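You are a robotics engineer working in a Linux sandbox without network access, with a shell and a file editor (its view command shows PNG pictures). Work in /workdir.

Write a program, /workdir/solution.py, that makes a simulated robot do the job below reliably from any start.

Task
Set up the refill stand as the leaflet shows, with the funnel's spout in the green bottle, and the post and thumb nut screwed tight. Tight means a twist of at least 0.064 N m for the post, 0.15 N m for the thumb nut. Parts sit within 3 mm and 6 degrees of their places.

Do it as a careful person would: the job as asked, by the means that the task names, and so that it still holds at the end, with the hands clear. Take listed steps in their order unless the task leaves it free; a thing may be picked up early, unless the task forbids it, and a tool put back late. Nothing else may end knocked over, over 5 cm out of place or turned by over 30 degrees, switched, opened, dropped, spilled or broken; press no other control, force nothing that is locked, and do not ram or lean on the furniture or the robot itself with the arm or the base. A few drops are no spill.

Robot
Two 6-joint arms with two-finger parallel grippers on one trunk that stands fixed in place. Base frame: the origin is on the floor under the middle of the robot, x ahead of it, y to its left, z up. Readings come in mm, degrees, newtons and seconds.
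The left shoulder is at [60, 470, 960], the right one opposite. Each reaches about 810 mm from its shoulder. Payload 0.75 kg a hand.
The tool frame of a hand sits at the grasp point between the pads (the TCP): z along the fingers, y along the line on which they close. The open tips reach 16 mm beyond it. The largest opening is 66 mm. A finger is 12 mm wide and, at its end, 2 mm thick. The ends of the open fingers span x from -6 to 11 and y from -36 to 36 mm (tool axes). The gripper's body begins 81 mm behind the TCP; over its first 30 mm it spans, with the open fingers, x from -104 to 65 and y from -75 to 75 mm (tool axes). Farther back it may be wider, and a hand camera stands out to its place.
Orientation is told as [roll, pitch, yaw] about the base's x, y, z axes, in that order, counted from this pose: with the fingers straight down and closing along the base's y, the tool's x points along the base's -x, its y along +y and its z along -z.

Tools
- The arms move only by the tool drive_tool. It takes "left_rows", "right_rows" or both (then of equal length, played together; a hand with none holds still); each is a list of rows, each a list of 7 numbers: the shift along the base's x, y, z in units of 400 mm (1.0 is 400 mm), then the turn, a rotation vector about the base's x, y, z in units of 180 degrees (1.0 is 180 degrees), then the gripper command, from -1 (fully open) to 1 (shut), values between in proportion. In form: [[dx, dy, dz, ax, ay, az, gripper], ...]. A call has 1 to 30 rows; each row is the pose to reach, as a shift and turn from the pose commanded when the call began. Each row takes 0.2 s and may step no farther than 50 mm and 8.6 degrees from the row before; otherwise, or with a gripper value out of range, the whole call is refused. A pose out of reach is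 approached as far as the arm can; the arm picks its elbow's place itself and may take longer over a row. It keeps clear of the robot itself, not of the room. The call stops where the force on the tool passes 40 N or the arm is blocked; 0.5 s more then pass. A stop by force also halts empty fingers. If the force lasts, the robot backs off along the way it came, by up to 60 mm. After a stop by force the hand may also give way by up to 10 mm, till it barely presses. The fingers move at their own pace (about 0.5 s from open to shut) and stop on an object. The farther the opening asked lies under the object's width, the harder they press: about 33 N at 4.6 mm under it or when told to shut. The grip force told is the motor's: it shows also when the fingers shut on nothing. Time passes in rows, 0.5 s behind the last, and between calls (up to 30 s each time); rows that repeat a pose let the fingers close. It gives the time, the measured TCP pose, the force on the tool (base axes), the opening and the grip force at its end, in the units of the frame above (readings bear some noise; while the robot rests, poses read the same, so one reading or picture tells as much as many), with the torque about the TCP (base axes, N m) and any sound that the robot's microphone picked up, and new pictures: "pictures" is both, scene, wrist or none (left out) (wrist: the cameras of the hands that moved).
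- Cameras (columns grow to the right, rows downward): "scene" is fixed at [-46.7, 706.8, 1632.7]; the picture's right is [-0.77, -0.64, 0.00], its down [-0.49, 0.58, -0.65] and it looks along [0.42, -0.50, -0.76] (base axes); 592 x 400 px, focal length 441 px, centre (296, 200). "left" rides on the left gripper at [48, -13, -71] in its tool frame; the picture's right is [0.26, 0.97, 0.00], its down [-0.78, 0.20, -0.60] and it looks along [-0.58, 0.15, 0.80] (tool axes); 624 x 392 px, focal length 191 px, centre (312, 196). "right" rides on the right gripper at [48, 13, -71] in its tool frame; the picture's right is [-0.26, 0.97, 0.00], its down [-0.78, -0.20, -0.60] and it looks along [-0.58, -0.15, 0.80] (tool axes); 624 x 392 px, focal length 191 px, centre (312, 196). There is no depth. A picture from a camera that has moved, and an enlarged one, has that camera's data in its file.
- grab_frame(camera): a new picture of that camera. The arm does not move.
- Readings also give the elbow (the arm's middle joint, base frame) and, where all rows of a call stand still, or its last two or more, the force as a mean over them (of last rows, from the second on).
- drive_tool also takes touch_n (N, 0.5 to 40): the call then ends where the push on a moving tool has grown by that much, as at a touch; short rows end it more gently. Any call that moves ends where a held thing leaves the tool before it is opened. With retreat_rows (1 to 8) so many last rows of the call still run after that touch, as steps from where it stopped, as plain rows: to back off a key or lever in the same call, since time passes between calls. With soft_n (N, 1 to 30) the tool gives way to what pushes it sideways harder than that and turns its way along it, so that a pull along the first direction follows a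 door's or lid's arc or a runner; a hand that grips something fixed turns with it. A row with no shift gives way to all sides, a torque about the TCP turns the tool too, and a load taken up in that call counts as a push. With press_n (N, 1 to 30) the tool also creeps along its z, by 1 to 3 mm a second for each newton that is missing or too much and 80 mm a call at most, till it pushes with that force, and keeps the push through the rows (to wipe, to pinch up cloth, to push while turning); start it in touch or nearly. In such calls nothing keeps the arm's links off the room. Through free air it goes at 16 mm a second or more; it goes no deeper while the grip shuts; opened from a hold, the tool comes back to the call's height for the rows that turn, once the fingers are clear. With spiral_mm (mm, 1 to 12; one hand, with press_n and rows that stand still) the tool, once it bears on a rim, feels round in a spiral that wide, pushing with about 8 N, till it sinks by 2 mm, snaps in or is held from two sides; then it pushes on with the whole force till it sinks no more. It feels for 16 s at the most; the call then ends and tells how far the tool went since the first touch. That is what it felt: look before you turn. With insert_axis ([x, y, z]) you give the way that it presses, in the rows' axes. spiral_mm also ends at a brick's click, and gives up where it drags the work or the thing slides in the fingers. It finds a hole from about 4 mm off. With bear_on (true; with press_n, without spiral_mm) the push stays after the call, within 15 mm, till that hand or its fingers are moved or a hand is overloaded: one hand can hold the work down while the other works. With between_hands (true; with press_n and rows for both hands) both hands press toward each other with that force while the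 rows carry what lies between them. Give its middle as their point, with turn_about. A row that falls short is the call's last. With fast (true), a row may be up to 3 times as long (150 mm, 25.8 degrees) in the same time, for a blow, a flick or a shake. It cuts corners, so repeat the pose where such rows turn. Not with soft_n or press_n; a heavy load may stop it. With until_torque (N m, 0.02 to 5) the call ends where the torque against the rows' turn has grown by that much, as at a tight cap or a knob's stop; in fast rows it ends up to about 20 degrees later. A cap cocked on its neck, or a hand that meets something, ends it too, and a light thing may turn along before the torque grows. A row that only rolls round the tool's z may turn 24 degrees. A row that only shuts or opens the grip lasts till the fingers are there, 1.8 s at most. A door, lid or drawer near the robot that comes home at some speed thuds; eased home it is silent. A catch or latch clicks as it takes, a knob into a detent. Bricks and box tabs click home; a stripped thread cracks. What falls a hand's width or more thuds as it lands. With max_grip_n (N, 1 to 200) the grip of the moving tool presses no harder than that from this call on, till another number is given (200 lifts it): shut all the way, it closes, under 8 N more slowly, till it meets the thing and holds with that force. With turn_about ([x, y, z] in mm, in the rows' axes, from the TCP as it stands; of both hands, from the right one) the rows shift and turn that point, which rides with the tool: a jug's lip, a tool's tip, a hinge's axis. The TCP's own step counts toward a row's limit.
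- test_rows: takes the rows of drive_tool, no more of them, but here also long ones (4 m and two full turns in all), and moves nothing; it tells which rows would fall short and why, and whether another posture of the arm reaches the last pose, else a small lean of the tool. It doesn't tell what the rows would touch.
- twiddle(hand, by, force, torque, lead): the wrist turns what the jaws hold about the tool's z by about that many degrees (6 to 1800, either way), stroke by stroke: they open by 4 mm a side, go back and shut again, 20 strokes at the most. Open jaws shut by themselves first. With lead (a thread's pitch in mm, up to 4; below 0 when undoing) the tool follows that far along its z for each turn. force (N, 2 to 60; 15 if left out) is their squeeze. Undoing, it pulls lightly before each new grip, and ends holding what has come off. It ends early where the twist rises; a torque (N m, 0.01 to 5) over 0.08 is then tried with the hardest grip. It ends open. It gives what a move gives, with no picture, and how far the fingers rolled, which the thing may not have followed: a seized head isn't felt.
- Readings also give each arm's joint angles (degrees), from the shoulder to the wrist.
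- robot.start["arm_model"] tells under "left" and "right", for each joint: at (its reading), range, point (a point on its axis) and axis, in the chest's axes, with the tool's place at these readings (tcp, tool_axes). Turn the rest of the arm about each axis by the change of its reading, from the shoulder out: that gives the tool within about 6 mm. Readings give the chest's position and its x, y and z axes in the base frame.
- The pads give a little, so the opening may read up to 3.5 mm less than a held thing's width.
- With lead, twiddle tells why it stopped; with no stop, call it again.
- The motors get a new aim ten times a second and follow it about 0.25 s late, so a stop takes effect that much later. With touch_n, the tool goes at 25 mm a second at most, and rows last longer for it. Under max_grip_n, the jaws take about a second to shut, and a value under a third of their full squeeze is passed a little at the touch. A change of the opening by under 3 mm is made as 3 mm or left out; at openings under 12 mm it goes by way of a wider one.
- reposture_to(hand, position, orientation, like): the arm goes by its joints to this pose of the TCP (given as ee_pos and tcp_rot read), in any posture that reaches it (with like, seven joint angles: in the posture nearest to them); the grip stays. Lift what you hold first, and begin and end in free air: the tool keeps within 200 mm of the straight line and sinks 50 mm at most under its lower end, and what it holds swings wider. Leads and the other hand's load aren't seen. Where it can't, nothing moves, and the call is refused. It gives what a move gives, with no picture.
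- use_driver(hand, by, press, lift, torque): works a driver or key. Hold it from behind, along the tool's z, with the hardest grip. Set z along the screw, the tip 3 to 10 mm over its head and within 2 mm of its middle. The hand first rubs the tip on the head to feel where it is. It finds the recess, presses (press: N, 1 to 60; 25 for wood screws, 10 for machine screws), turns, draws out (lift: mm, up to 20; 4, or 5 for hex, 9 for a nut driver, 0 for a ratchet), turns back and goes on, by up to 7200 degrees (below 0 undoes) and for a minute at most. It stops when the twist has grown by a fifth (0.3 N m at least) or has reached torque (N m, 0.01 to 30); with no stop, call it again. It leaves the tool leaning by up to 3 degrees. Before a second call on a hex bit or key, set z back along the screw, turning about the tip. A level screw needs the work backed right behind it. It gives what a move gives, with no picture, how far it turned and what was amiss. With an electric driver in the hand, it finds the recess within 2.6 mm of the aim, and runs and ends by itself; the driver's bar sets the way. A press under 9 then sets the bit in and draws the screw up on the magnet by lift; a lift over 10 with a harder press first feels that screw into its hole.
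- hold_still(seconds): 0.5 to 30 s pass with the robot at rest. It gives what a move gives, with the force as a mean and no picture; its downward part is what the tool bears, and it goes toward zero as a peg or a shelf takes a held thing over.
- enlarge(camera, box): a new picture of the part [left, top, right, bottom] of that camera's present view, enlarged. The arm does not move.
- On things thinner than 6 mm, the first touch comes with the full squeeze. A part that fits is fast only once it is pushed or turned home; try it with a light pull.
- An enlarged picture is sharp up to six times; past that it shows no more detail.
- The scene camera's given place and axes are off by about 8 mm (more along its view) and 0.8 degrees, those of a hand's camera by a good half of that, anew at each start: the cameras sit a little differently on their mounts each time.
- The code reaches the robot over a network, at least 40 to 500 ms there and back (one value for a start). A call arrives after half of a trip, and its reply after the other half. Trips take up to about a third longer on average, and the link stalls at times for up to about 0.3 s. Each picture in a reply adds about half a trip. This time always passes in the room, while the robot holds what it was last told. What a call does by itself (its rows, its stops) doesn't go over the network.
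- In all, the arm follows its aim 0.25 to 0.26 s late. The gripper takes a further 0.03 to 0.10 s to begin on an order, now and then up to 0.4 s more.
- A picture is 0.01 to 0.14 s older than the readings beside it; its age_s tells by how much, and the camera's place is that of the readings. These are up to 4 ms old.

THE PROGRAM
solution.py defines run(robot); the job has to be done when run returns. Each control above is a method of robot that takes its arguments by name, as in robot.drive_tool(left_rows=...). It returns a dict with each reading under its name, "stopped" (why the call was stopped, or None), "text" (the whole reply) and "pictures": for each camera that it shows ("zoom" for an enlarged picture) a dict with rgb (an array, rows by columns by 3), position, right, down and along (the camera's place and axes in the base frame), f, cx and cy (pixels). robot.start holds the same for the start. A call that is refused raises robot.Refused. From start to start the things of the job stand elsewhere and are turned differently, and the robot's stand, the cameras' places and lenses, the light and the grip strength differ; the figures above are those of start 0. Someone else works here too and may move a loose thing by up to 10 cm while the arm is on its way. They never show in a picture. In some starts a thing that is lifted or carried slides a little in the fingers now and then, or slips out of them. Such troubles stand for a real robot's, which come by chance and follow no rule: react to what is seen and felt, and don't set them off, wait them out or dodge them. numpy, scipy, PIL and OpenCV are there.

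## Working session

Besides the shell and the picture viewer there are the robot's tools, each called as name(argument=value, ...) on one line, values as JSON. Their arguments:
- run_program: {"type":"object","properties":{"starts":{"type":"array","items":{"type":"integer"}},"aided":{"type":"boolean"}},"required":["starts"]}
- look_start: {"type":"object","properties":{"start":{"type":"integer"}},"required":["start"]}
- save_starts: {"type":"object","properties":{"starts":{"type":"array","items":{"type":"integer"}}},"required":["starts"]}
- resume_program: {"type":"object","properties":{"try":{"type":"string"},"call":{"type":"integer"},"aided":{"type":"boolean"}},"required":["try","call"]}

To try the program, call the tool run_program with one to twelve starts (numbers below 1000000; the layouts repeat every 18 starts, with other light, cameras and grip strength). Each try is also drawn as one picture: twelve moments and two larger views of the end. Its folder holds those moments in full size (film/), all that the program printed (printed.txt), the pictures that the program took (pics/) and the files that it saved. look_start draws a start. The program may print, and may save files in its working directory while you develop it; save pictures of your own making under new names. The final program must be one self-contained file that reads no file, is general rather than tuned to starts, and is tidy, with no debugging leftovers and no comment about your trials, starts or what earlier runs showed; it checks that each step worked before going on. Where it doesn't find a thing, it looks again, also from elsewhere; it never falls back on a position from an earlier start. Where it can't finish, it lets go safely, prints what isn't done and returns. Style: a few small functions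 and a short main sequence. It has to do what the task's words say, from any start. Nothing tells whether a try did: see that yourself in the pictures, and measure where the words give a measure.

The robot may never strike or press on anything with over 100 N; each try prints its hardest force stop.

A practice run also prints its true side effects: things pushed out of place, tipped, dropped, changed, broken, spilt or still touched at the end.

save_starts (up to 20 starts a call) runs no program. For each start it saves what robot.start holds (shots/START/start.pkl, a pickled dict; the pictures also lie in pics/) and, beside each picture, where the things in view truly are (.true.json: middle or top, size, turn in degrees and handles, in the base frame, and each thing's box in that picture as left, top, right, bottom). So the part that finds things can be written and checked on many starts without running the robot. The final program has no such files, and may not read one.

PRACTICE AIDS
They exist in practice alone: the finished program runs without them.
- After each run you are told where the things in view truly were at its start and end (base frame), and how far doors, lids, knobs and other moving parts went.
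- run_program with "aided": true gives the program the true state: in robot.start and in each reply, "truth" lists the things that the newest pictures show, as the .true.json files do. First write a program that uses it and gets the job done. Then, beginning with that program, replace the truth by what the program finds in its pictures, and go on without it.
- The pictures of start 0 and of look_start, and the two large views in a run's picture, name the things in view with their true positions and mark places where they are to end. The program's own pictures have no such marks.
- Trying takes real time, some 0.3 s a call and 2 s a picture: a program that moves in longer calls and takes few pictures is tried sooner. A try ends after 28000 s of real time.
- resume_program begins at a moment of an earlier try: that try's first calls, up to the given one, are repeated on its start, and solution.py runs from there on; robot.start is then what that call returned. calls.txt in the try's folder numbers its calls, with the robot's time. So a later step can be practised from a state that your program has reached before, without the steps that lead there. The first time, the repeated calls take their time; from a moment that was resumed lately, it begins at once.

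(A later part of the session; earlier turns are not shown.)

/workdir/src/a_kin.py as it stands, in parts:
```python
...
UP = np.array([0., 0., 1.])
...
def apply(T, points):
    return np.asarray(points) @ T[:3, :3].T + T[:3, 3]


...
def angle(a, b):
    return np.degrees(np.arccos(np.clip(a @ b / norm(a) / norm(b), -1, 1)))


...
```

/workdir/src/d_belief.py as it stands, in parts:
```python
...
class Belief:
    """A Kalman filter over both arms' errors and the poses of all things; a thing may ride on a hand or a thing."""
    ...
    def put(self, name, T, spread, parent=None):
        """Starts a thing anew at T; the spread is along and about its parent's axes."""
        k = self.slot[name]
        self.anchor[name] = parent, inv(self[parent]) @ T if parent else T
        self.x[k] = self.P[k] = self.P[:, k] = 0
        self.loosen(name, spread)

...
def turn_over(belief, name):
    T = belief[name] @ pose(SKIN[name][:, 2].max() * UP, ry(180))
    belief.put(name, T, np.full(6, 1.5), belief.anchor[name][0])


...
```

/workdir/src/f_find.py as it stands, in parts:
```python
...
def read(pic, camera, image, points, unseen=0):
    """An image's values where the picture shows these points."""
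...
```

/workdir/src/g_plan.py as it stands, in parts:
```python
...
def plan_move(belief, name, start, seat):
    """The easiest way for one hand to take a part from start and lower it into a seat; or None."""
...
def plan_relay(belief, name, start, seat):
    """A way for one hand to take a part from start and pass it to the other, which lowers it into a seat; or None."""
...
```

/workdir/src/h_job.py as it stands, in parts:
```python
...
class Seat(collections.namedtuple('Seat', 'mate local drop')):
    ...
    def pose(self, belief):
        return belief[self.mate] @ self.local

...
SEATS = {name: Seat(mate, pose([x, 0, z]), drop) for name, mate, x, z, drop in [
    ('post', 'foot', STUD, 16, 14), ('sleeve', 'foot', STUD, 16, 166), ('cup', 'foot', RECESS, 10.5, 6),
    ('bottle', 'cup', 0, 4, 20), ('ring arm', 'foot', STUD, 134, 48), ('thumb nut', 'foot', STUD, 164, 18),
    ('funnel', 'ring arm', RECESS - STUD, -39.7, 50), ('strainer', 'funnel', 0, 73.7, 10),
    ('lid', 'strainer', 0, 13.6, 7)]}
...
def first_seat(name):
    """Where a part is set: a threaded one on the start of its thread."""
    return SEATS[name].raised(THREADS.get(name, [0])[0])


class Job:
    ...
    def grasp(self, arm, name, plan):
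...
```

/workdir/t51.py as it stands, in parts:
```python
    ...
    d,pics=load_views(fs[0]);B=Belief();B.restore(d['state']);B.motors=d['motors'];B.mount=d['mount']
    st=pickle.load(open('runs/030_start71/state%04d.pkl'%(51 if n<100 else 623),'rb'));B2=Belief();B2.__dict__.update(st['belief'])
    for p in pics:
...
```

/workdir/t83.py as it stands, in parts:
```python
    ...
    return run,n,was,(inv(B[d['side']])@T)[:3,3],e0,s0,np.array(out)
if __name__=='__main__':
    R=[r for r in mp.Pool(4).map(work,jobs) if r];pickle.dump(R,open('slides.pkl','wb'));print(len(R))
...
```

View /workdir/v/b1.png

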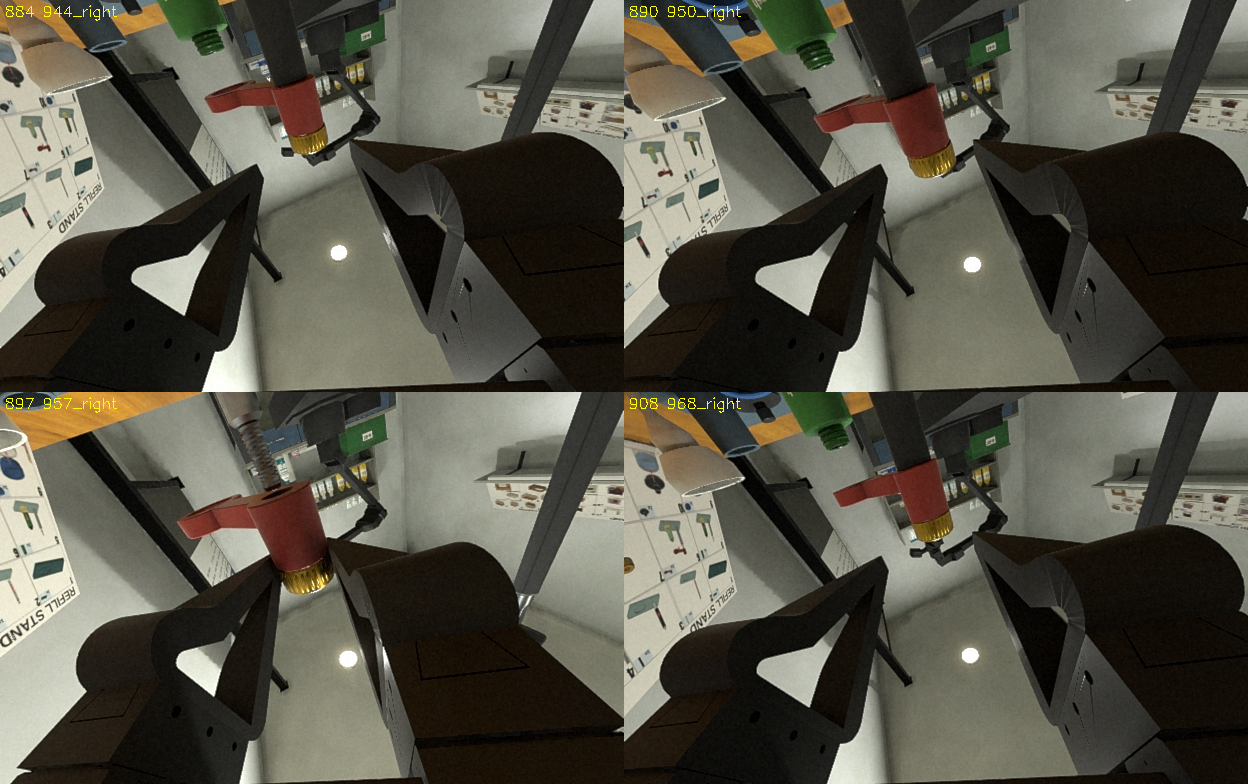

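View /workdir/v/b2.png

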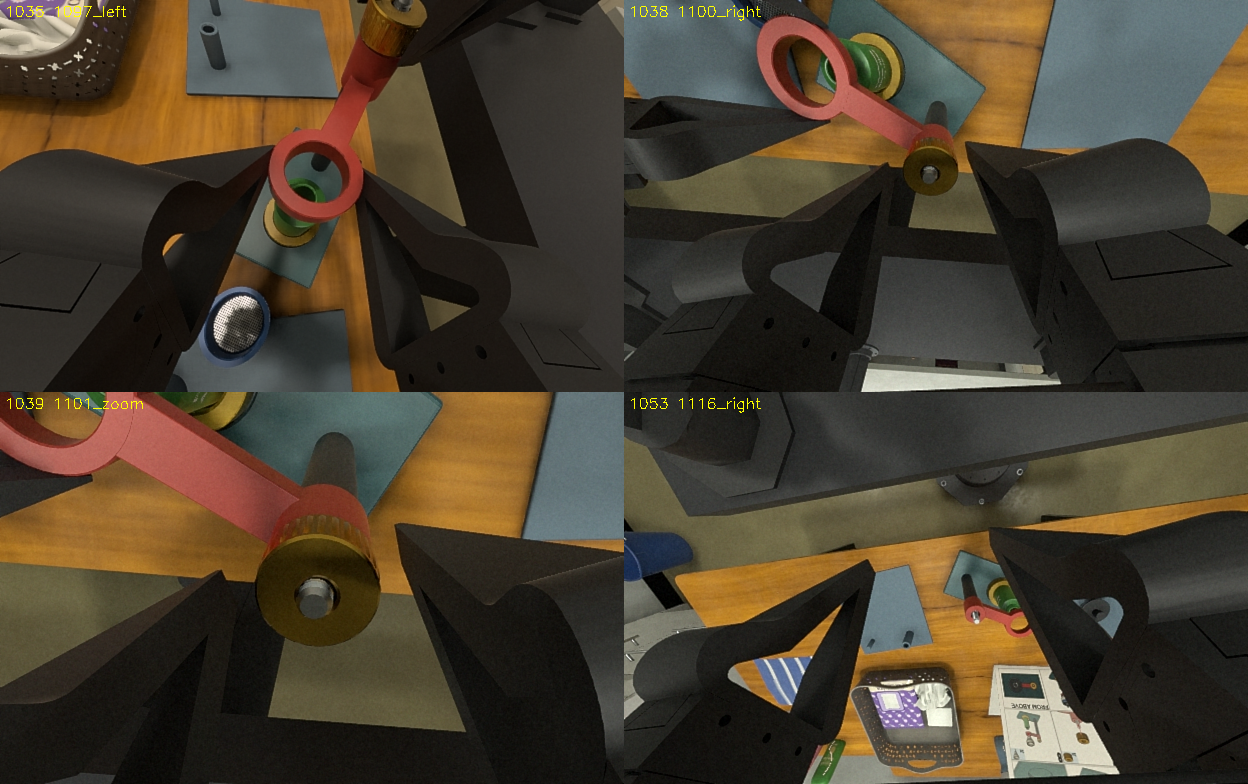

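```bash
cd /workdir; cat src/b_shapes.py; cat src/d_belief.py | sed -n 120,244p; cat devlog.py; cat exp.py; cat tools/build.py; cat tools/sub.py
```

```text
# ---------------------------------------------------------------- the shapes of the things and of the hand

TABLE, BOARD = 750., 6.
STUD, RECESS = -50., 28.


def lathe(*profile, x=0., y=0.):
    """A body of revolution; the profile is a run of (radius, height)."""
    return 'lathe', np.array([x, y, 0.]), np.array(profile, float)


def box(x0, x1, y0, y1, z0, z1, bevel=0.5):
    return 'box', np.array([[x0, y0, z0], [x1, y1, z1]], float), bevel


SHAPES = {
    'post board': [box(-95, 95, -105, 105, 0, 6, 2.4),
                   lathe((12, 6), (10.4, 6), (10.4, 50.4), (7.4, 50.8), (7.4, 6), x=-45, y=65)],
    'funnel board': [box(-105, 105, -105, 105, 0, 6, 2.4),
                     lathe((22, 6), (20.2, 6), (20.2, 61.3), (15.4, 61.3), (15.4, 6), x=55, y=60)],
    'leaflet': [box(0, 1.5, -210, 210, 0, 297)],
    'foot': [box(-85, 85, -50, 50, 0, 16, 1.8),
             lathe((6, 16.5), (3.9, 16.5), (3.9, 29.3), (3, 30.3), (0, 30.3), x=STUD),
             lathe((40, 16), (31.3, 16), (29.8, 14.5), (29.8, 10), (0, 10), x=RECESS)],
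    'post': [lathe((0, 0), (6, 0), (6, 143.4), (5.4, 144), (4, 144), (4, 165), (3, 166), (0, 166))],
    'sleeve': [lathe((6.5, 0), (11, 0), (11, 117.4), (10.4, 118), (7.5, 118), (6.5, 117), (6.5, 0))],
    'cup': [lathe((0, 0), (28, 0), (29, 1), (29, 23.3), (28.3, 24), (20.9, 24), (19.6, 22.7), (19.6, 4), (0, 4))],
    'bottle': [lathe((0, 0), (17, 0), (19, 2), (19, 78.5), (18.6, 79.9), (9.7, 80.2), (9.7, 92), (7.9, 91.7),
                     (7.9, 70), (0, 70))],
    'ring arm': [lathe((6.4, 0), (13.3, 0), (14, 0.7), (14, 29.4), (13.4, 30), (6.4, 29.5), (6.4, 0)),
                 lathe((15.5, 0), (23, 0), (23, 10), (15.5, 10), (15.5, 0), x=RECESS - STUD),
                 box(12, 57, -8, 8, 0, 11.3)],
    'thumb nut': [lathe((4.3, 0), (14, 0), (14, 13.2), (13.2, 14), (5.1, 14), (4.3, 13.2), (4.3, 0))],
    'funnel': [lathe((0, 0), (3.8, 0), (4.6, 22), (14.8, 38), (14.8, 46), (16.8, 46), (29, 70), (29, 84),
                     (26.6, 83.5), (26.6, 70.3), (13, 48), (0, 30))],
    'strainer': [lathe((0, 0), (25, 0), (26.1, 1.1), (26.1, 9.5), (29, 9.5), (29, 21), (25, 21), (23.9, 19.9),
                       (23.9, 2), (22, 2), (22, 1), (0, 1))],
    'lid': [lathe((0, 0), (23.3, 0), (23.3, 7.4), (29, 7.4), (29, 9.4), (28.6, 9.8), (6.7, 9.8), (6.7, 17.2), (9, 17.2),
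                  (9, 27), (8, 28), (0, 28))],
}
BOARDS = 'post board', 'funnel board'

FINGER_EDGES = np.array([[(-1.6, -0.07, 16), (-23, 5.85, -45)], [(-1.6, -0.07, 16), (8.4, 0, 16.1)],
                         [(8.15, 2.03, 16), (14.2, 15.11, -14)]])
FINGER = [np.array([(-2, 0, 16), (8.5, 0, 16), (8.5, 2, 16), (-2, 2, 16), (-23.5, 5.8, -46), (15.5, 17, -18),
                    (17.5, 5, -46), (-17, 5, -70), (17.5, 5, -62)]),
          np.array([(15.5, 16, -16), (17.5, 30, -24), (18.5, 38, -32), (18.5, 39, -42), (18.5, 30, -62),
                    (17.5, 5, -62), (-17, 5, -70), (-17, 35, -38)])]
PALM = [np.array(list(itertools.product(*span)), float) for span in (
    [(-24, 34), (-76, 76), (-101, -78)], [(-115, 0), (-25, 25), (-140, -93)], [(30, 66), (-26, 26), (-90, -63)],
    [(-40, 40), (-40, 40), (-230, -95)])]


def surface(shape, step):
    """Points all over a shape, about step apart."""
    out = []
    for kind, a, b in shape:
        if kind == 'box':
            out += itertools.product(*(np.linspace(lo, hi, int((hi - lo) / step) + 2) for lo, hi in a.T))
            continue
        for p, q in zip(b, b[1:]):
            for r, z in np.linspace(p, q, int(norm(q - p) / step) + 1, endpoint=False):
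                around = np.linspace(0, 2 * np.pi, 4 * int(1.6 * r / step + 1), endpoint=False)
                out += list(a + np.c_[r * np.cos(around), r * np.sin(around), z + 0 * around])
    return np.array(out)


SKIN = {name: surface(shape, 20 if name == 'leaflet' else 8) for name, shape in SHAPES.items()}


        self.pic, self.name = pic, name
        self.e, self.normal = visible_edges(pic, camera[0], name, world)
        if len(self.e):
            self.at, D, self.scale = self.project(belief.locate(name), camera)
            self.doubt = np.sqrt(((D @ belief.P) * D).sum(1).mean()) / self.scale

    def project(self, thing, camera):
        """How far along their normals the edges lie, how that moves with the state, and the pixels per mm."""
        (T, J), (C, Jc) = thing, camera
        P = apply(T, self.e[:, :3])
        local = apply(inv(C), P)
        z, self.uv = local[:, 2:], self.pic.pixels(local)
        d = self.pic.f / z * np.c_[self.normal, -(self.normal * local[:, :2]).sum(1) / z[:, 0]] @ C[:3, :3].T
        D = np.c_[d, np.radians(np.cross(P - T[:3, 3], d))] @ (J - carry(Jc, T[:3, 3] - C[:3, 3]))
        return (self.uv * self.normal).sum(1), D, self.pic.f / np.median(z)

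    def gather(self, width):
        offset, self.weight = self.pic.peaks(self.uv, self.normal, int(min(2.5 * width * self.scale, 62)) + 12)
        self.place, self.width = self.at[:, None] + offset, width

    def pull(self, belief, camera, narrowing):
        """The normal equations by which the colour steps pull on the state."""
        at, D, scale = self.project(belief.locate(self.name), camera)
        width, miss = max(0.2, self.width * narrowing) * scale, self.place - at[:, None]
        w = self.weight * np.exp(-0.5 * (miss / np.hypot(width, 0.7)) ** 2)
        total = w.sum(1) + 1e-9
        self.found = total / (total + 0.15)
        W = self.found * (0.5 + 0.5 * self.e[:, 9]) / (0.25 + 0.25 * width ** 2) / max(1, len(at) / 50)
        return D.T @ (D * W[:, None]), D.T @ (W * (w * miss).sum(1) / total)


def fit(belief, pics, names, widest=16):
    """Updates the belief till the things' edges lie on the pictures'; gives each one's share of outline found."""
    prior, info = belief.x.copy(), np.linalg.inv(belief.P)
    for stage in range(5):
        world, cameras = belief.world(), {p: belief.camera(p) for p in pics}
        traces = [t for t in (Trace(belief, p, n, world, cameras[p]) for p in pics for n in names) if len(t.e) > 5]
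        for t in traces:
            t.gather(min(1.3 * t.doubt + 0.3, widest) / 3 ** stage)
        last = all(t.width < 0.5 for t in traces)
        for narrowing in np.geomspace(1, 0.33, 5):
            H, g, cameras = info.copy(), info @ (prior - belief.x), {p: belief.camera(p) for p in pics}
            for t in traces:
                dH, dg = t.pull(belief, cameras[t.pic], narrowing)
                H, g = H + dH, g + dg
            belief.x += np.linalg.solve(H, g) * (1 if last else 1.3)
        if last:
            break
    belief.P = np.linalg.inv(H)
    found = {n: np.concatenate([t.found[t.e[:, 9] > 0] for t in traces if t.name == n] + [[]]) for n in names}
    return {n: f.mean() for n, f in found.items() if len(f) >= 15}


def observe(belief, pics, names, widest=16):
    """Like fit, but what does not look as it should is left out of the update."""
    before, names = belief.state(), [n for n in names if n in belief]
    scores = fit(belief, pics, names, widest)
    good = [n for n in scores if scores[n] > LIKE]
    if len(good) < len(scores):
        belief.restore(before)
        scores.update(fit(belief, pics, good, widest))
    return scores


def evidence(belief, pics, name, rims_above=None):
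    """How many more of a thing's edge points, inner ones too, are found in the pictures than are missed."""
    total = 0
    for pic in pics:
        trace = Trace(belief, pic, name, belief.world(), belief.camera(pic))
        if len(trace.e):
            trace.gather(0.4)
            trace.pull(belief, belief.camera(pic), 0.5)
            total += ((trace.found - 0.5) * (not rims_above or (trace.e[:, 2] > rims_above) * (trace.e[:, 5] == 0))).sum()
    return total


def follow_slide(belief, pics):
    """The held post has much the same outline however far it has slid down in the fingers; its upper rims tell."""
    start, T = belief.state(), belief['post']
    best = max(0, evidence(belief, pics[:1], 'post', 140) + 2), start
    for slide in range(-3, 37, 3):
        belief.put('post', T @ pose(-slide * UP), [2, 1, 1, 1.5, 3, 1.5], belief.anchor['post'][0])
        if fit(belief, pics, ['post'], 3).get('post', 0) > SURE:
            best = max(best, (evidence(belief, pics[:1], 'post', 140), belief.state()), key=lambda b: b[0])
        belief.restore(start)
    belief.restore(best[1])
    note('slide', best[0], (inv(T) @ belief['post'])[2, 3])


def turn_over(belief, name):
    T = belief[name] @ pose(SKIN[name][:, 2].max() * UP, ry(180))
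    belief.put(name, T, np.full(6, 1.5), belief.anchor[name][0])


def proves_flipped(belief, pics, name):
    """The cup and the strainer have much the same outline either way up; turns one over if its inner edges say so."""
    if name in ('cup', 'strainer'):
        start, before = belief.state(), evidence(belief, pics, name)
        turn_over(belief, name)
        if fit(belief, pics, [name], 3).get(name, 0) > SURE and evidence(belief, pics, name) > before + 2:
            note('FLIPPED', name, before, evidence(belief, pics, name))
            return True
        belief.restore(start)
    return False


def likeness(belief, scores, name, unseen=0):
    """How well a thing and those that ride on it look as they should."""
    shares = [scores[n] for n in belief.family(name) if n in scores]
    return (np.mean(shares) + shares[0]) / 2 if shares else unseen


def search(belief, pics, name, spread):
    """Fits a thing from several starts round its believed pose. Gives the best score and state; changes nothing."""
    start, best, ways = belief.state(), (-1, None), belief.strays(name, spread).T[np.greater(spread, 3)]
    for seed in [np.zeros(6), *ways, *-ways]:
        if best[0] < 0.72:
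            belief.loosen(name, spread)
            belief.x[belief.slot[name]] += 1.3 * seed
            score = likeness(belief, fit(belief, pics, belief.family(name), 6), name)
            best = max(best, (score, belief.state()), key=lambda b: b[0])
            belief.restore(start)
    return best


import pickle, time as _time
np.set_printoptions(precision=2, suppress=True, linewidth=200)
_SH={'stand foot':'foot','spacer sleeve':'sleeve','ring arm':'ring arm','bottle cup':'cup','refill bottle':'bottle','funnel lid':'lid','thumb nut':'thumb nut','post board':'post board','funnel board':'funnel board','funnel':'funnel','post':'post','strainer':'strainer'}
_LOG=open('log.txt','w');_T0=_time.time();_NOW=[0.,0];_TRUTH={};_LOOKS=[]
def _fmt(w):
    if isinstance(w,dict): return '{'+' '.join('%s:%.2f'%(k.replace(' board','B').replace(' ',''),v) for k,v in w.items())+'}'
    if isinstance(w,(float,np.floating)): return '%.2f'%w
    return str(w)
def note(*words):
    print('[%d %.0fs %.0fr]'%(_NOW[1],_NOW[0],_time.time()-_T0),*map(_fmt,words),file=_LOG,flush=True)
_CAP=[2300]
class _Cap(BaseException): pass
class Spy:
    def __init__(self,robot): self.r=robot;self.start=robot.start;self.Refused=robot.Refused
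    def __getattr__(self,n):
        f=getattr(self.r,n)
        def g(**k):
            r=f(**k);_NOW[1]+=1;_NOW[0]=r.get('time',_NOW[0])
            for t in r.get('truth') or []:
                if t['name'] in _SH and 'size' in t: _TRUTH[_SH[t['name']]]=dict(t,at=_NOW[1])
            if r.get('stopped') and 'torque grew' not in r['stopped']: note('STOPPED',n,r['stopped'])
            for line in r['text'].split('\n'):
                if 'sound' in line or 'heard' in line: note('SOUND',line)
                elif line and not line.startswith(('left_','right_','chest','time','stopped')) and 'joints allow' not in line and n in('drive_tool','reposture_to'): note('TEXT',n,line[:200])
            if _NOW[1]>_CAP[0]: _CAP[0]=1e9;note('CAPPED');raise _Cap()
            return r
        return g
def _draw(pic,cam,world):
    im=pic.rgb.copy()
    for n in world:
        e,_=visible_edges(pic,cam,n,world)
        for uv,o in zip(pic.pixels(apply(inv(cam)@world[n],e[:,:3])),e[:,9]):
            cv2.circle(im,tuple((uv*16).round().astype(int).tolist()),9,(255,0,255) if o else (0,255,255),-1,cv2.LINE_AA,4)
    return im
_look=Arm.look
def _spylook(self,*spots,**k):
    before=self.belief.state()
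    sc=_look(self,*spots,**k);n=_NOW[1]
    note('look',self.side,sc)
    cam=self.belief.camera(self.pics[0])[0]
    pickle.dump(dict(pics=[dict(rgb=cv2.imencode('.png',p.rgb,[16,1])[1],f=p.f,cx=p.centre[0]+.5,cy=p.centre[1]+.5) for p in self.pics],side=self.side,q=self.q,gap=self.gap,before=before,after=self.belief.state(),motors=dict(self.belief.motors),mount=self.belief.mount,truth=dict(_TRUTH)),open('look%04d.pkl'%n,'wb'))
    return sc
Arm.look=_spylook
def compare(B,*names):
    for n in names or list(B.anchor):
        if n in _TRUTH and n in B:
            t=_TRUTH[n];T=B[n];mid=(SKIN[n].max(0)+SKIN[n].min(0))/2
            note('   ',n,'err',apply(T,mid)-t['centre'],'tilt %.1f/%s'%(angle(T[:3,2],UP),t['tilt']),'yaw %.1f/%s'%(bearing(T[:,0]),t['yaw']),t['centre'],'@',t['at'])
def status(a,*w):
    r=a.reply;note(*w,'tool',a.tool[:3,3],'gap',a.gap,'F',r[a.side+'_force'],'M',r[a.side+'_moment'],'grip',r[a.side+'_grasp_force'])
_views=Job.views
def _spyviews(self,side,which):
    pics=_views(self,side,which)
    pickle.dump(dict(pics=[dict(rgb=cv2.imencode('.png',p.rgb,[16,1])[1],f=p.f,cx=p.centre[0]+.5,cy=p.centre[1]+.5,q=p.motors) for p in pics],side=side,gap=self.arms[side].gap,state=self.belief.state(),motors=dict(self.belief.motors),mount=self.belief.mount,truth=dict(_TRUTH)),open('views%04d.pkl'%_NOW[1],'wb'))
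    return pics
Job.views=_spyviews
def checkpoint(J,label):
    J.arms['left'].robot.hold_still(seconds=.5)
    st=dict(belief=J.belief.__dict__,arms={s:{k:v for k,v in a.__dict__.items() if k not in('robot','belief','pics','reply')} for s,a in J.arms.items()},job={k:v for k,v in J.__dict__.items() if k not in('belief','arms')},call=_NOW[1])
    pickle.dump(st,open('state%04d.pkl'%_NOW[1],'wb'));note('CHECKPOINT',label,_NOW[1])
def revive(robot,blob):
    import base64,zlib
    st=pickle.loads(zlib.decompress(base64.b64decode(blob)));J=Job.__new__(Job);J.__dict__.update(st['job']);_NOW[1]=st['call']
    J.belief=Belief();J.belief.__dict__.update(st['belief']);J.arms={}
    for s,d in st['arms'].items():
        a=J.arms[s]=Arm.__new__(Arm);a.__dict__.update(d);a.robot=robot;a.belief=J.belief;a.reply=robot.start
    return J
def _spystep(verb):
    f=getattr(Job,verb)
    def g(self,name):
        f(self,name);self.done.add((verb,name))
        compare(self.belief,*({name:0,'foot':0} if verb not in('survey','inspect') else ()));checkpoint(self,verb+' '+name)
    setattr(Job,verb,g)
for _v in ('survey','position','mount','screw','inspect'): _spystep(_v)
_recover=Job.recover
def _spyrecover(self,lost,failures):
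    self.pending=(lost,failures);checkpoint(self,'trouble');self.pending=None
    try: _recover(self,lost,failures)
    finally: compare(self.belief,*[n for n in self.belief.world() if n==lost or n in _TRUTH and norm(apply(self.belief[n],(SKIN[n].max(0)+SKIN[n].min(0))/2)-_TRUTH[n]['centre'])>12]or['foot'])
Job.recover=_spyrecover
_run=run;_Job=Job
def run(robot):
    global Job
    robot=Spy(robot)
    if 'BLOB' in globals():
        J=revive(robot,BLOB)
        if 'experiment' in globals(): return experiment(J)
        Job=lambda r:J
        if getattr(J,'pending',None):
            with contextlib.suppress(Trouble): J.recover(*J.pending)
    _CAP[0]+=_NOW[1]
    try: _run(robot)
    except _Cap: print('capped')
    finally: note('END cpu',_time.process_time())
STEPS[:] = STEPS[:4]
import sys,glob,base64,zlib
src=''.join(open(f).read() for f in sorted(glob.glob('/workdir/src/*.py'))).rstrip()+'\n'
for f in sys.argv[1:]:
    if f.endswith('.pkl'): src+='\nBLOB=%r\n'%base64.b64encode(zlib.compress(open('/workdir/'+f,'rb').read()))
    else: src+='\n\n'+open('/workdir/'+f).read()
open('/workdir/solution.py','w').write(src)
def sub(f,a,b,n=1):
    f=f if '/' in f or f.endswith('.py') else [g for g in __import__('glob').glob('/workdir/src/%s*'%f)][0]
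    s=open(f).read();assert a in s,(f,a);open(f,'w').write(s.replace(a,b,n))
```

```bash
cd /workdir; ls runs | tail -50 | tr '\n' ' '; echo; ls runs/053_start160 runs/050_start149 | tr '\n' ' '; grep -l "relay" runs/0[45]*/log*.txt 2>/dev/null | head -40; cat tools/lg.py
```

```text
048_start136 048_start137 048_start138 048_start139 048_start140 048_start141 049_start133 049_start136 049_start137 049_start139 049_start140 049_start141 050_start142 050_start143 050_start144 050_start145 050_start146 050_start147 050_start148 050_start149 050_start150 050_start151 050_start152 050_start153 051_start149 052_start149 053_start154 053_start155 053_start156 053_start157 053_start158 053_start159 053_start160 053_start161 053_start162 053_start163 053_start164 053_start165 054_start166 054_start167 054_start168 054_start169 054_start170 054_start171 054_start172 054_start173 054_start174 054_start175 054_start176 054_start177 
runs/050_start149: calls.txt film film.png log.txt look0047.pkl look0051.pkl look0067.pkl look0073.pkl look0078.pkl look0086.pkl look0091.pkl look0095.pkl look0104.pkl look0110.pkl look0130.pkl look0135.pkl look0163.pkl look0167.pkl look0249.pkl look0253.pkl look0275.pkl look0280.pkl look0317.pkl look0321.pkl look0342.pkl look0347.pkl look0373.pkl look0380.pkl look0389.pkl look0394.pkl look0398.pkl look0410.pkl look0416.pkl look0436.pkl look0442.pkl look0451.pkl look0456.pkl look0460.pkl look0467.pkl look0473.pkl look0478.pkl look0482.pkl look0488.pkl look0500.pkl look0510.pkl look0519.pkl look0530.pkl look0560.pkl look0572.pkl look0601.pkl look0607.pkl look0611.pkl look0618.pkl look0622.pkl look0626.pkl look0659.pkl look0665.pkl look0673.pkl look0678.pkl look0686.pkl look0690.pkl look0694.pkl look0705.pkl look0711.pkl look0718.pkl look0724.pkl look0731.pkl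 look0735.pkl look0739.pkl look0749.pkl look0755.pkl look0762.pkl look0766.pkl look0774.pkl look0779.pkl look0783.pkl look0800.pkl look0806.pkl look0811.pkl look0815.pkl look0825.pkl look0829.pkl look0833.pkl look0842.pkl look0848.pkl look0853.pkl look0859.pkl look0865.pkl look0871.pkl look0879.pkl look0885.pkl look0895.pkl look0898.pkl look0908.pkl look0911.pkl look0921.pkl look0924.pkl look0934.pkl look0937.pkl look0947.pkl look0950.pkl look0962.pkl look0965.pkl look0976.pkl look0979.pkl look0990.pkl look0993.pkl look1013.pkl look1018.pkl look1025.pkl look1031.pkl look1042.pkl look1047.pkl look1051.pkl look1070.pkl look1076.pkl look1083.pkl look1087.pkl look1094.pkl look1098.pkl look1102.pkl look1110.pkl look1116.pkl look1122.pkl look1126.pkl look1133.pkl look1137.pkl look1141.pkl look1154.pkl look1160.pkl pics printed.txt solution.py state0042.pkl state0068.pkl state0111.pkl state0144.pkl state0170.pkl state0216.pkl state0256.pkl state0283.pkl state0323.pkl state0354.pkl state0417.pkl state0474.pkl state0602.pkl state0666.pkl state0712.pkl state0756.pkl state0807.pkl state0849.pkl state1019.pkl state1077.pkl state1117.pkl state1161.pkl state1172.pkl views0022.pkl views0041.pkl views0125.pkl views0158.pkl views0184.pkl views0199.pkl views0215.pkl views0229.pkl views0244.pkl views0270.pkl views0297.pkl views0312.pkl views0337.pkl views0368.pkl views0431.pkl views1171.pkl  runs/053_start160: calls.txt film film.png log.txt look0046.pkl look0050.pkl look0057.pkl look0061.pkl look0065.pkl look0078.pkl look0084.pkl look0089.pkl look0095.pkl look0110.pkl look0115.pkl look0119.pkl look0137.pkl look0143.pkl look0149.pkl look0157.pkl look0161.pkl look0165.pkl look0171.pkl look0175.pkl look0186.pkl look0192.pkl look0197.pkl look0201.pkl look0207.pkl look0219.pkl look0229.pkl look0237.pkl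 look0246.pkl look0279.pkl look0292.pkl look0325.pkl look0331.pkl look0335.pkl look0342.pkl look0346.pkl look0350.pkl look0388.pkl look0394.pkl look0400.pkl look0404.pkl look0412.pkl look0416.pkl look0420.pkl look0433.pkl look0439.pkl look0445.pkl look0449.pkl look0456.pkl look0460.pkl look0464.pkl look0482.pkl look0488.pkl look0495.pkl look0500.pkl look0507.pkl look0512.pkl look0516.pkl look0529.pkl look0535.pkl look0540.pkl look0548.pkl look0555.pkl look0560.pkl look0564.pkl look0574.pkl look0578.pkl look0585.pkl look0589.pkl look0598.pkl look0602.pkl look0613.pkl look0617.pkl look0628.pkl look0632.pkl look0644.pkl look0650.pkl look0655.pkl look0659.pkl look0665.pkl look0671.pkl look0683.pkl look0688.pkl look0696.pkl look0699.pkl look0710.pkl look0713.pkl look0722.pkl look0725.pkl look0733.pkl look0736.pkl look0744.pkl look0747.pkl look0757.pkl look0760.pkl look0771.pkl look0774.pkl look0786.pkl look0789.pkl look0803.pkl look0808.pkl look0814.pkl look0819.pkl look0826.pkl look0830.pkl look0834.pkl look0853.pkl look0859.pkl look0866.pkl look0873.pkl look0880.pkl look0885.pkl look0889.pkl look0898.pkl look0904.pkl look0911.pkl look0915.pkl look0922.pkl look0926.pkl look0930.pkl look0943.pkl look0949.pkl pics printed.txt solution.py state0041.pkl state0138.pkl state0193.pkl state0326.pkl state0395.pkl state0440.pkl state0489.pkl state0536.pkl state0651.pkl state0809.pkl state0860.pkl state0905.pkl state0950.pkl state0961.pkl views0021.pkl views0040.pkl views0960.pkl runs/042_start103/log.txt
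runs/042_start114/log.txt
runs/042_start116/log.txt
runs/044_start121/log.txt
runs/049_start139/log.txt
runs/050_start150/log.txt
runs/050_start152/log.txt
runs/053_start156/log.txt
runs/053_start157/log.txt
import sys,glob,re
d=glob.glob('/workdir/runs/%s*'%sys.argv[1].replace(':','_start'))
d=[x for x in d if ':' not in sys.argv[1] or x.endswith('_start'+sys.argv[1].split(':')[1])][0]
a,b=(int(v) for v in (sys.argv[2:4] or (0,99999)));pat=sys.argv[4] if len(sys.argv)>4 else '.';neg=pat.startswith('!')
for l in open(d+'/log.txt'):
    m=re.match(r'\[(\d+) \d+s \d+r\] *(.*)',l)
    if m and a<=int(m[1])<=b and bool(re.search(pat.lstrip('!'),m[2]))!=neg:
        t=re.sub(r'np\.\w+\(([^)]*)\)',r'\1',m[2]);t=re.sub(r'(\d\.\d\d)\d+',r'\1',t);t=re.sub(r'(\d\d\.\d)\d',r'\1',t);t=re.sub(r' +',' ',t).replace('[ ','[').replace(' ]',']').replace('.0,',',').replace('.0]',']').replace(':0.',':.')
        print(m[1],t[:190])
```

```bash
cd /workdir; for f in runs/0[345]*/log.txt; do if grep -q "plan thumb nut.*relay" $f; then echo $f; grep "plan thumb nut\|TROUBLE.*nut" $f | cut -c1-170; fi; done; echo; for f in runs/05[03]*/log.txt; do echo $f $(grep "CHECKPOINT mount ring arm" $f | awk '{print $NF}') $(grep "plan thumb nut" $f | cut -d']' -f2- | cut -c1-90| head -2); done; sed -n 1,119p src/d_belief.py
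```

```text
runs/050_start142/log.txt 513 plan thumb nut (np.float64(9.604415918921267), 'right') 0.00 28 None
runs/050_start143/log.txt 601 plan thumb nut (np.float64(12.398579489154237), 'right') 20.00 28 None
runs/050_start144/log.txt 602 plan thumb nut (np.float64(9.769516603225249), 'right') 0.00 28 None
runs/050_start145/log.txt 524 plan thumb nut (np.float64(7.864027003953696), 'right') 20.00 28 None
runs/050_start146/log.txt 512 plan thumb nut (np.float64(9.691671116334621), 'right') 0.00 28 None plan thumb nut (np.float64(11.694046986840512), 'right') 0.00 28 None
runs/050_start147/log.txt 492 plan thumb nut (np.float64(14.363079494576693), 'right') 0.00 28 None
runs/050_start148/log.txt 483 plan thumb nut (np.float64(9.78968288494221), 'right') 0.00 28 None
runs/050_start149/log.txt 807 plan thumb nut (np.float64(13.048953690786739), 'right') 0.00 28 None
runs/050_start150/log.txt 571 plan thumb nut (np.float64(11.109878895648308), 'right') 0.00 28 None
runs/050_start151/log.txt 531 plan thumb nut (np.float64(13.717449176310367), 'right') 30.00 28 None plan thumb nut (np.float64(12.651715738991463), 'right') 60.00 28 None
runs/050_start152/log.txt 485 plan thumb nut (np.float64(9.699142172963763), 'right') 0.00 28 None
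runs/050_start153/log.txt 549 plan thumb nut (np.float64(11.416485813111558), 'right') 20.00 28 None
runs/053_start154/log.txt 535 plan thumb nut (np.float64(11.204866246705308), 'right') 0.00 28 None
runs/053_start155/log.txt 484 plan thumb nut (np.float64(11.85621403718589), 'right') 20.00 28 None
runs/053_start156/log.txt 659 plan thumb nut (np.float64(11.570943060946611), 'right') 0.00 28 None
runs/053_start157/log.txt 706 plan thumb nut (np.float64(9.031873115169052), 'right') 10.00 28 None
runs/053_start158/log.txt 583 plan thumb nut (np.float64(10.416285553433427), 'right') 20.00 28 None plan thumb nut (np.float64(11.249604167525694), 'right') 30.00 28 None
runs/053_start159/log.txt 524 plan thumb nut (np.float64(9.402945822209105), 'right') 0.00 28 None
runs/053_start160/log.txt 536 plan thumb nut (np.float64(10.224110045142803), 'right') 0.00 28 None
runs/053_start161/log.txt 585 plan thumb nut (np.float64(11.050472435397227), 'right') 20.00 28 None
runs/053_start162/log.txt 590 plan thumb nut (np.float64(10.823214153726035), 'right') 20.00 28 None
runs/053_start163/log.txt 540 plan thumb nut (np.float64(5.66978856148466), 'right') 0.00 28 None
runs/053_start164/log.txt 512 plan thumb nut (np.float64(9.954605570325871), 'right') 0.00 28 None
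runs/053_start165/log.txt 426 plan thumb nut (np.float64(13.108416703077182), 'right') 0.00 28 None
# ---------------------------------------------------------------- where the things and the hands truly are

LIKE, SURE = 0.45, 0.62
WANDER = np.array([.6, .6, .6, .13, .13, .13])
ARM_SPREAD = np.r_[1.5, 1.5, 1.5, 3.5, 2, 4, .4, 1.5, 2.5, 2.5, 6, 6, 5, .4, .4, 1.5, WANDER]


def true_tool(side, motors, errors):
    """The tool's pose at these motor angles, and how it moves with the arm's errors.

    The errors are the joints' offsets, their sag, the base's shift and lean, the hand's length and a local rest."""
    load = jacobian(side, motors)[1]
    q = motors + errors[:6] + load * np.r_[0, errors[6:10], 0]
    J, T = jacobian(side, q)[0], forward(side, q)
    base = carry(np.eye(6)[:, :5], T[:3, 3] - SHOULDER[side])
    B = np.c_[J, (J * load)[:, 1:5], base, np.r_[T[:3, 2], 0, 0, 0], np.eye(6)]
    return nudge(T, B[:, 10:] @ errors[10:]), B


class Belief:
    """A Kalman filter over both arms' errors and the poses of all things; a thing may ride on a hand or a thing."""

    def __init__(self):
        spreads = {**{side: ARM_SPREAD for side in SHOULDER}, **{name: np.ones(6) for name in SHAPES}}
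        ends = np.cumsum([len(s) for s in spreads.values()])
        self.slot = {name: np.arange(end - len(s), end) for (name, s), end in zip(spreads.items(), ends)}
        self.x, self.P = np.zeros(ends[-1]), np.diag(np.concatenate(list(spreads.values())) ** 2)
        self.anchor, self.motors, self.mount, self.looked_at = {}, {}, {}, {}

    def __contains__(self, name):
        return name in SHOULDER or name in self.anchor and self.anchor[name][0] in (None, *SHOULDER, *self.anchor)

    def __getitem__(self, name):
        return self.locate(name)[0]

    def world(self):
        return {name: self[name] for name in self.anchor if name in self}

    def locate(self, name, motors=None):
        """The pose of a thing or a hand, and how it moves with the state."""
        J, k = np.zeros((6, len(self.x))), self.slot[name]
        if name in SHOULDER:
            T, J[:, k] = true_tool(name, self.motors[name] if motors is None else motors, self.x[k])
            return T, J
        if name not in self.anchor:
            raise Trouble('the %s is not found' % name, name)
        parent, local = self.anchor[name]
        base, J = self.locate(parent) if parent else (np.eye(4), J)
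        T = base @ nudge(local, self.x[k])
        J = carry(J, T[:3, 3] - base[:3, 3])
        J[:, k] = np.kron(np.eye(2), base[:3, :3])
        return T, J

    def family(self, name):
        """A thing and all that ride on it."""
        return [name] + [n for n, (parent, _) in self.anchor.items() if parent == name]

    def camera(self, pic):
        (T, J), mount = self.locate(pic.side, pic.motors), self.mount[pic.side]
        return T @ mount, carry(J, T[:3, :3] @ mount[:3, 3])

    def put(self, name, T, spread, parent=None):
        """Starts a thing anew at T; the spread is along and about its parent's axes."""
        k = self.slot[name]
        self.anchor[name] = parent, inv(self[parent]) @ T if parent else T
        self.x[k] = self.P[k] = self.P[:, k] = 0
        self.loosen(name, spread)

    def move(self, name, T):
        """Moves a thing, and what rides on it, without changing how sure its pose is."""
        parent, local = self.anchor[name]
        self.x[self.slot[name]] = between(local, inv(self[parent]) @ T if parent else T)

    def strays(self, name, spread):
        """The six ways in which a thing may stray by this spread; in a hand, it turns about the pads."""
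        parent, local = self.anchor.get(name, (None, None))
        return carry(np.diag(spread), local[:3, 3] - 8 * UP if parent in SHOULDER else np.zeros(3))

    def loosen(self, name, spread):
        k, ways = self.slot[name][-6:], self.strays(name, spread)
        self.P[np.ix_(k, k)] += ways @ ways.T

    def state(self):
        return self.x.copy(), self.P.copy(), dict(self.anchor)

    def restore(self, state):
        self.x, self.P, self.anchor = state[0].copy(), state[1].copy(), dict(state[2])

    def pin(self):
        """No picture tells where the whole scene is along the floor; ties that to the right arm's base as it is now."""
        k = self.slot['right'][[0, 10, 11]]
        self.P -= self.P[:, k] @ np.linalg.solve(self.P[np.ix_(k, k)] + np.diag([.01, .1, .1]) ** 2, self.P[k])

    def age(self, side):
        """Lets an arm's local error wander by as much as the arm has moved since its last look."""
        k, moved = self.slot[side][-6:], norm(self.motors[side] - self.looked_at.get(side, 0))
        kept = 0.97 * np.exp(-moved / 50)
        self.x[k] *= kept
        self.P[k] *= kept
        self.P[:, k] *= kept
        self.loosen(side, WANDER * np.sqrt(1 - kept ** 2))
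        self.looked_at[side] = self.motors[side]

    def motors_for(self, side, T):
        """The motor angles that truly bring the tool to T."""
        errors, q = self.x[self.slot[side]], inverse(side, T)
        B = true_tool(side, q - errors[:6], errors)[1]
        q = inverse(side, nudge(T, -B[:, 10:] @ errors[10:])) - errors[:6]
        return q - jacobian(side, q)[1] * np.r_[0, errors[6:10], 0]


def middle(belief, name):
    return apply(belief[name], SKIN[name].mean(0))


class Trace:
    """A thing's edges in one picture, with the colour steps near each."""

    def __init__(self, belief, pic, name, world, camera):
```

```bash
cd /workdir; cat > t85.py <<'EOF'
import sys,glob,pickle,re,time,os
os.environ['OMP_NUM_THREADS']='1'
src=''.join(open(f).read() for f in sorted(glob.glob('/workdir/src/*.py')))
exec(src)
np.set_printoptions(precision=1,suppress=True)
def note(*a): pass
def load(d):
    n=int(re.findall(r'CHECKPOINT mount ring arm (\d+)',open(d+'/log.txt').read())[0])
    st=pickle.load(open(d+'/state%04d.pkl'%n,'rb'));B=Belief();B.__dict__.update(st['belief']);return B
def desc(B,p):
    if not p: return None
    def one(p): return '%s h%.1f lean%.0f'%(p.side[0],apply(p.grasp,np.array([2.5,0,8]))[2],angle(p.grasp[:3,2],-UP))
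    return '%.0f '%p.cost+one(p)+(' <- '+one(p.giver) if p.giver else '')
def job(d):
    B=load(d);n='thumb nut';seat=first_seat(n);out=[d[-12:]]
    turn_over(B,n)
    out+=['table:',desc(B,plan_move(B,n,B[n],seat)),'|',desc(B,plan_relay(B,n,B[n],seat))]
    B.put(n,SEATS[n].pose(B),np.ones(6),'foot');turn_over(B,n)
    out+=['post:',desc(B,plan_move(B,n,B[n],seat)),'|',desc(B,plan_relay(B,n,B[n],seat))]
    return ' '.join(map(str,out))
if __name__=='__main__':
    import multiprocessing as mp
    with mp.Pool(os.cpu_count()) as p:
        for r in p.imap(job,sorted(glob.glob('runs/05[03]*'))): print(r,flush=True)
EOF
nproc; time python3 t85.py
```

```text
2
050_start142 table: None | 5 l h10.5 lean20 <- r h4.0 lean180 post: 15 r h10.5 lean90 | -0 l h10.5 lean20 <- r h4.0 lean180
050_start143 table: None | None post: 15 r h10.5 lean90 | -1 l h10.5 lean10 <- r h4.0 lean180
050_start144 table: None | 9 l h10.5 lean45 <- r h4.0 lean180 post: 15 r h10.5 lean90 | 4 l h10.5 lean45 <- r h4.0 lean180
050_start145 table: None | 10 l h10.5 lean60 <- r h4.0 lean165 post: 15 r h10.5 lean90 | 7 l h10.5 lean60 <- r h4.0 lean180
050_start146 table: None | 6 l h10.5 lean30 <- r h4.0 lean180 post: 15 r h10.5 lean90 | 1 l h10.5 lean30 <- r h10.5 lean180
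050_start147 table: None | 12 l h10.5 lean30 <- r h4.0 lean180 post: 16 r h10.5 lean90 | 1 l h10.5 lean30 <- r h10.5 lean180
050_start148 table: None | 9 l h10.5 lean45 <- r h4.0 lean180 post: 15 r h10.5 lean90 | 4 l h10.5 lean45 <- r h4.0 lean180
050_start149 table: None | 18 l h10.5 lean60 <- r h4.0 lean180 post: 15 r h10.5 lean90 | 8 l h10.5 lean60 <- r h4.0 lean180
050_start150 table: None | 8 l h10.5 lean30 <- r h4.0 lean180 post: 15 r h10.5 lean90 | 1 l h10.5 lean30 <- r h4.0 lean180
050_start151 table: None | None post: 15 r h10.5 lean90 | 4 l h10.5 lean45 <- r h4.0 lean180
050_start152 table: None | 9 l h10.5 lean45 <- r h4.0 lean180 post: 15 r h10.5 lean90 | 4 l h10.5 lean45 <- r h4.0 lean180
050_start153 table: None | 6 l h10.5 lean20 <- r h4.0 lean120 post: 15 r h10.5 lean90 | -0 l h10.5 lean20 <- r h4.0 lean180
053_start154 table: None | 6 l h10.5 lean10 <- r h4.0 lean180 post: 15 r h10.5 lean90 | -2 r h10.5 lean0 <- l h4.0 lean165
053_start155 table: None | 14 l h10.5 lean45 <- r h4.0 lean165 post: 15 r h10.5 lean90 | 4 l h10.5 lean45 <- r h4.0 lean180
053_start156 table: None | 11 l h10.5 lean45 <- r h4.0 lean180 post: 15 r h10.5 lean90 | 4 l h10.5 lean45 <- r h4.0 lean180
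053_start157 table: None | 6 l h10.5 lean45 <- r h4.0 lean165 post: 15 r h10.5 lean90 | 4 l h10.5 lean45 <- r h4.0 lean180
053_start158 table: None | 10 l h10.5 lean45 <- r h4.0 lean165 post: 16 r h10.5 lean90 | 4 l h10.5 lean45 <- r h4.0 lean180
053_start159 table: None | 4 l h10.5 lean10 <- r h4.0 lean180 post: 15 r h10.5 lean90 | -1 l h10.5 lean10 <- r h10.5 lean180
053_start160 table: None | 7 l h10.5 lean30 <- r h4.0 lean180 post: 15 r h10.5 lean90 | 1 l h10.5 lean30 <- r h10.5 lean180
053_start161 table: None | 5 l h10.5 lean20 <- r h4.0 lean150 post: 15 l h10.5 lean90 | -0 l h10.5 lean20 <- r h4.0 lean180
053_start162 table: None | 8 l h10.5 lean45 <- r h4.0 lean165 post: 15 r h10.5 lean90 | 4 l h10.5 lean45 <- r h4.0 lean180
053_start163 table: None | 8 l h10.5 lean60 <- r h4.0 lean180 post: 15 r h10.5 lean90 | 8 l h10.5 lean60 <- r h4.0 lean180
053_start164 table: None | 6 l h10.5 lean30 <- r h4.0 lean180 post: 15 r h10.5 lean90 | 1 l h10.5 lean30 <- r h10.5 lean180
053_start165 table: None | 10 l h10.5 lean30 <- r h4.0 lean180 post: 16 r h10.5 lean90 | 1 l h10.5 lean30 <- r h4.0 lean180
real	7m36.739s
user	14m47.839s
sys	0m0.339s
```

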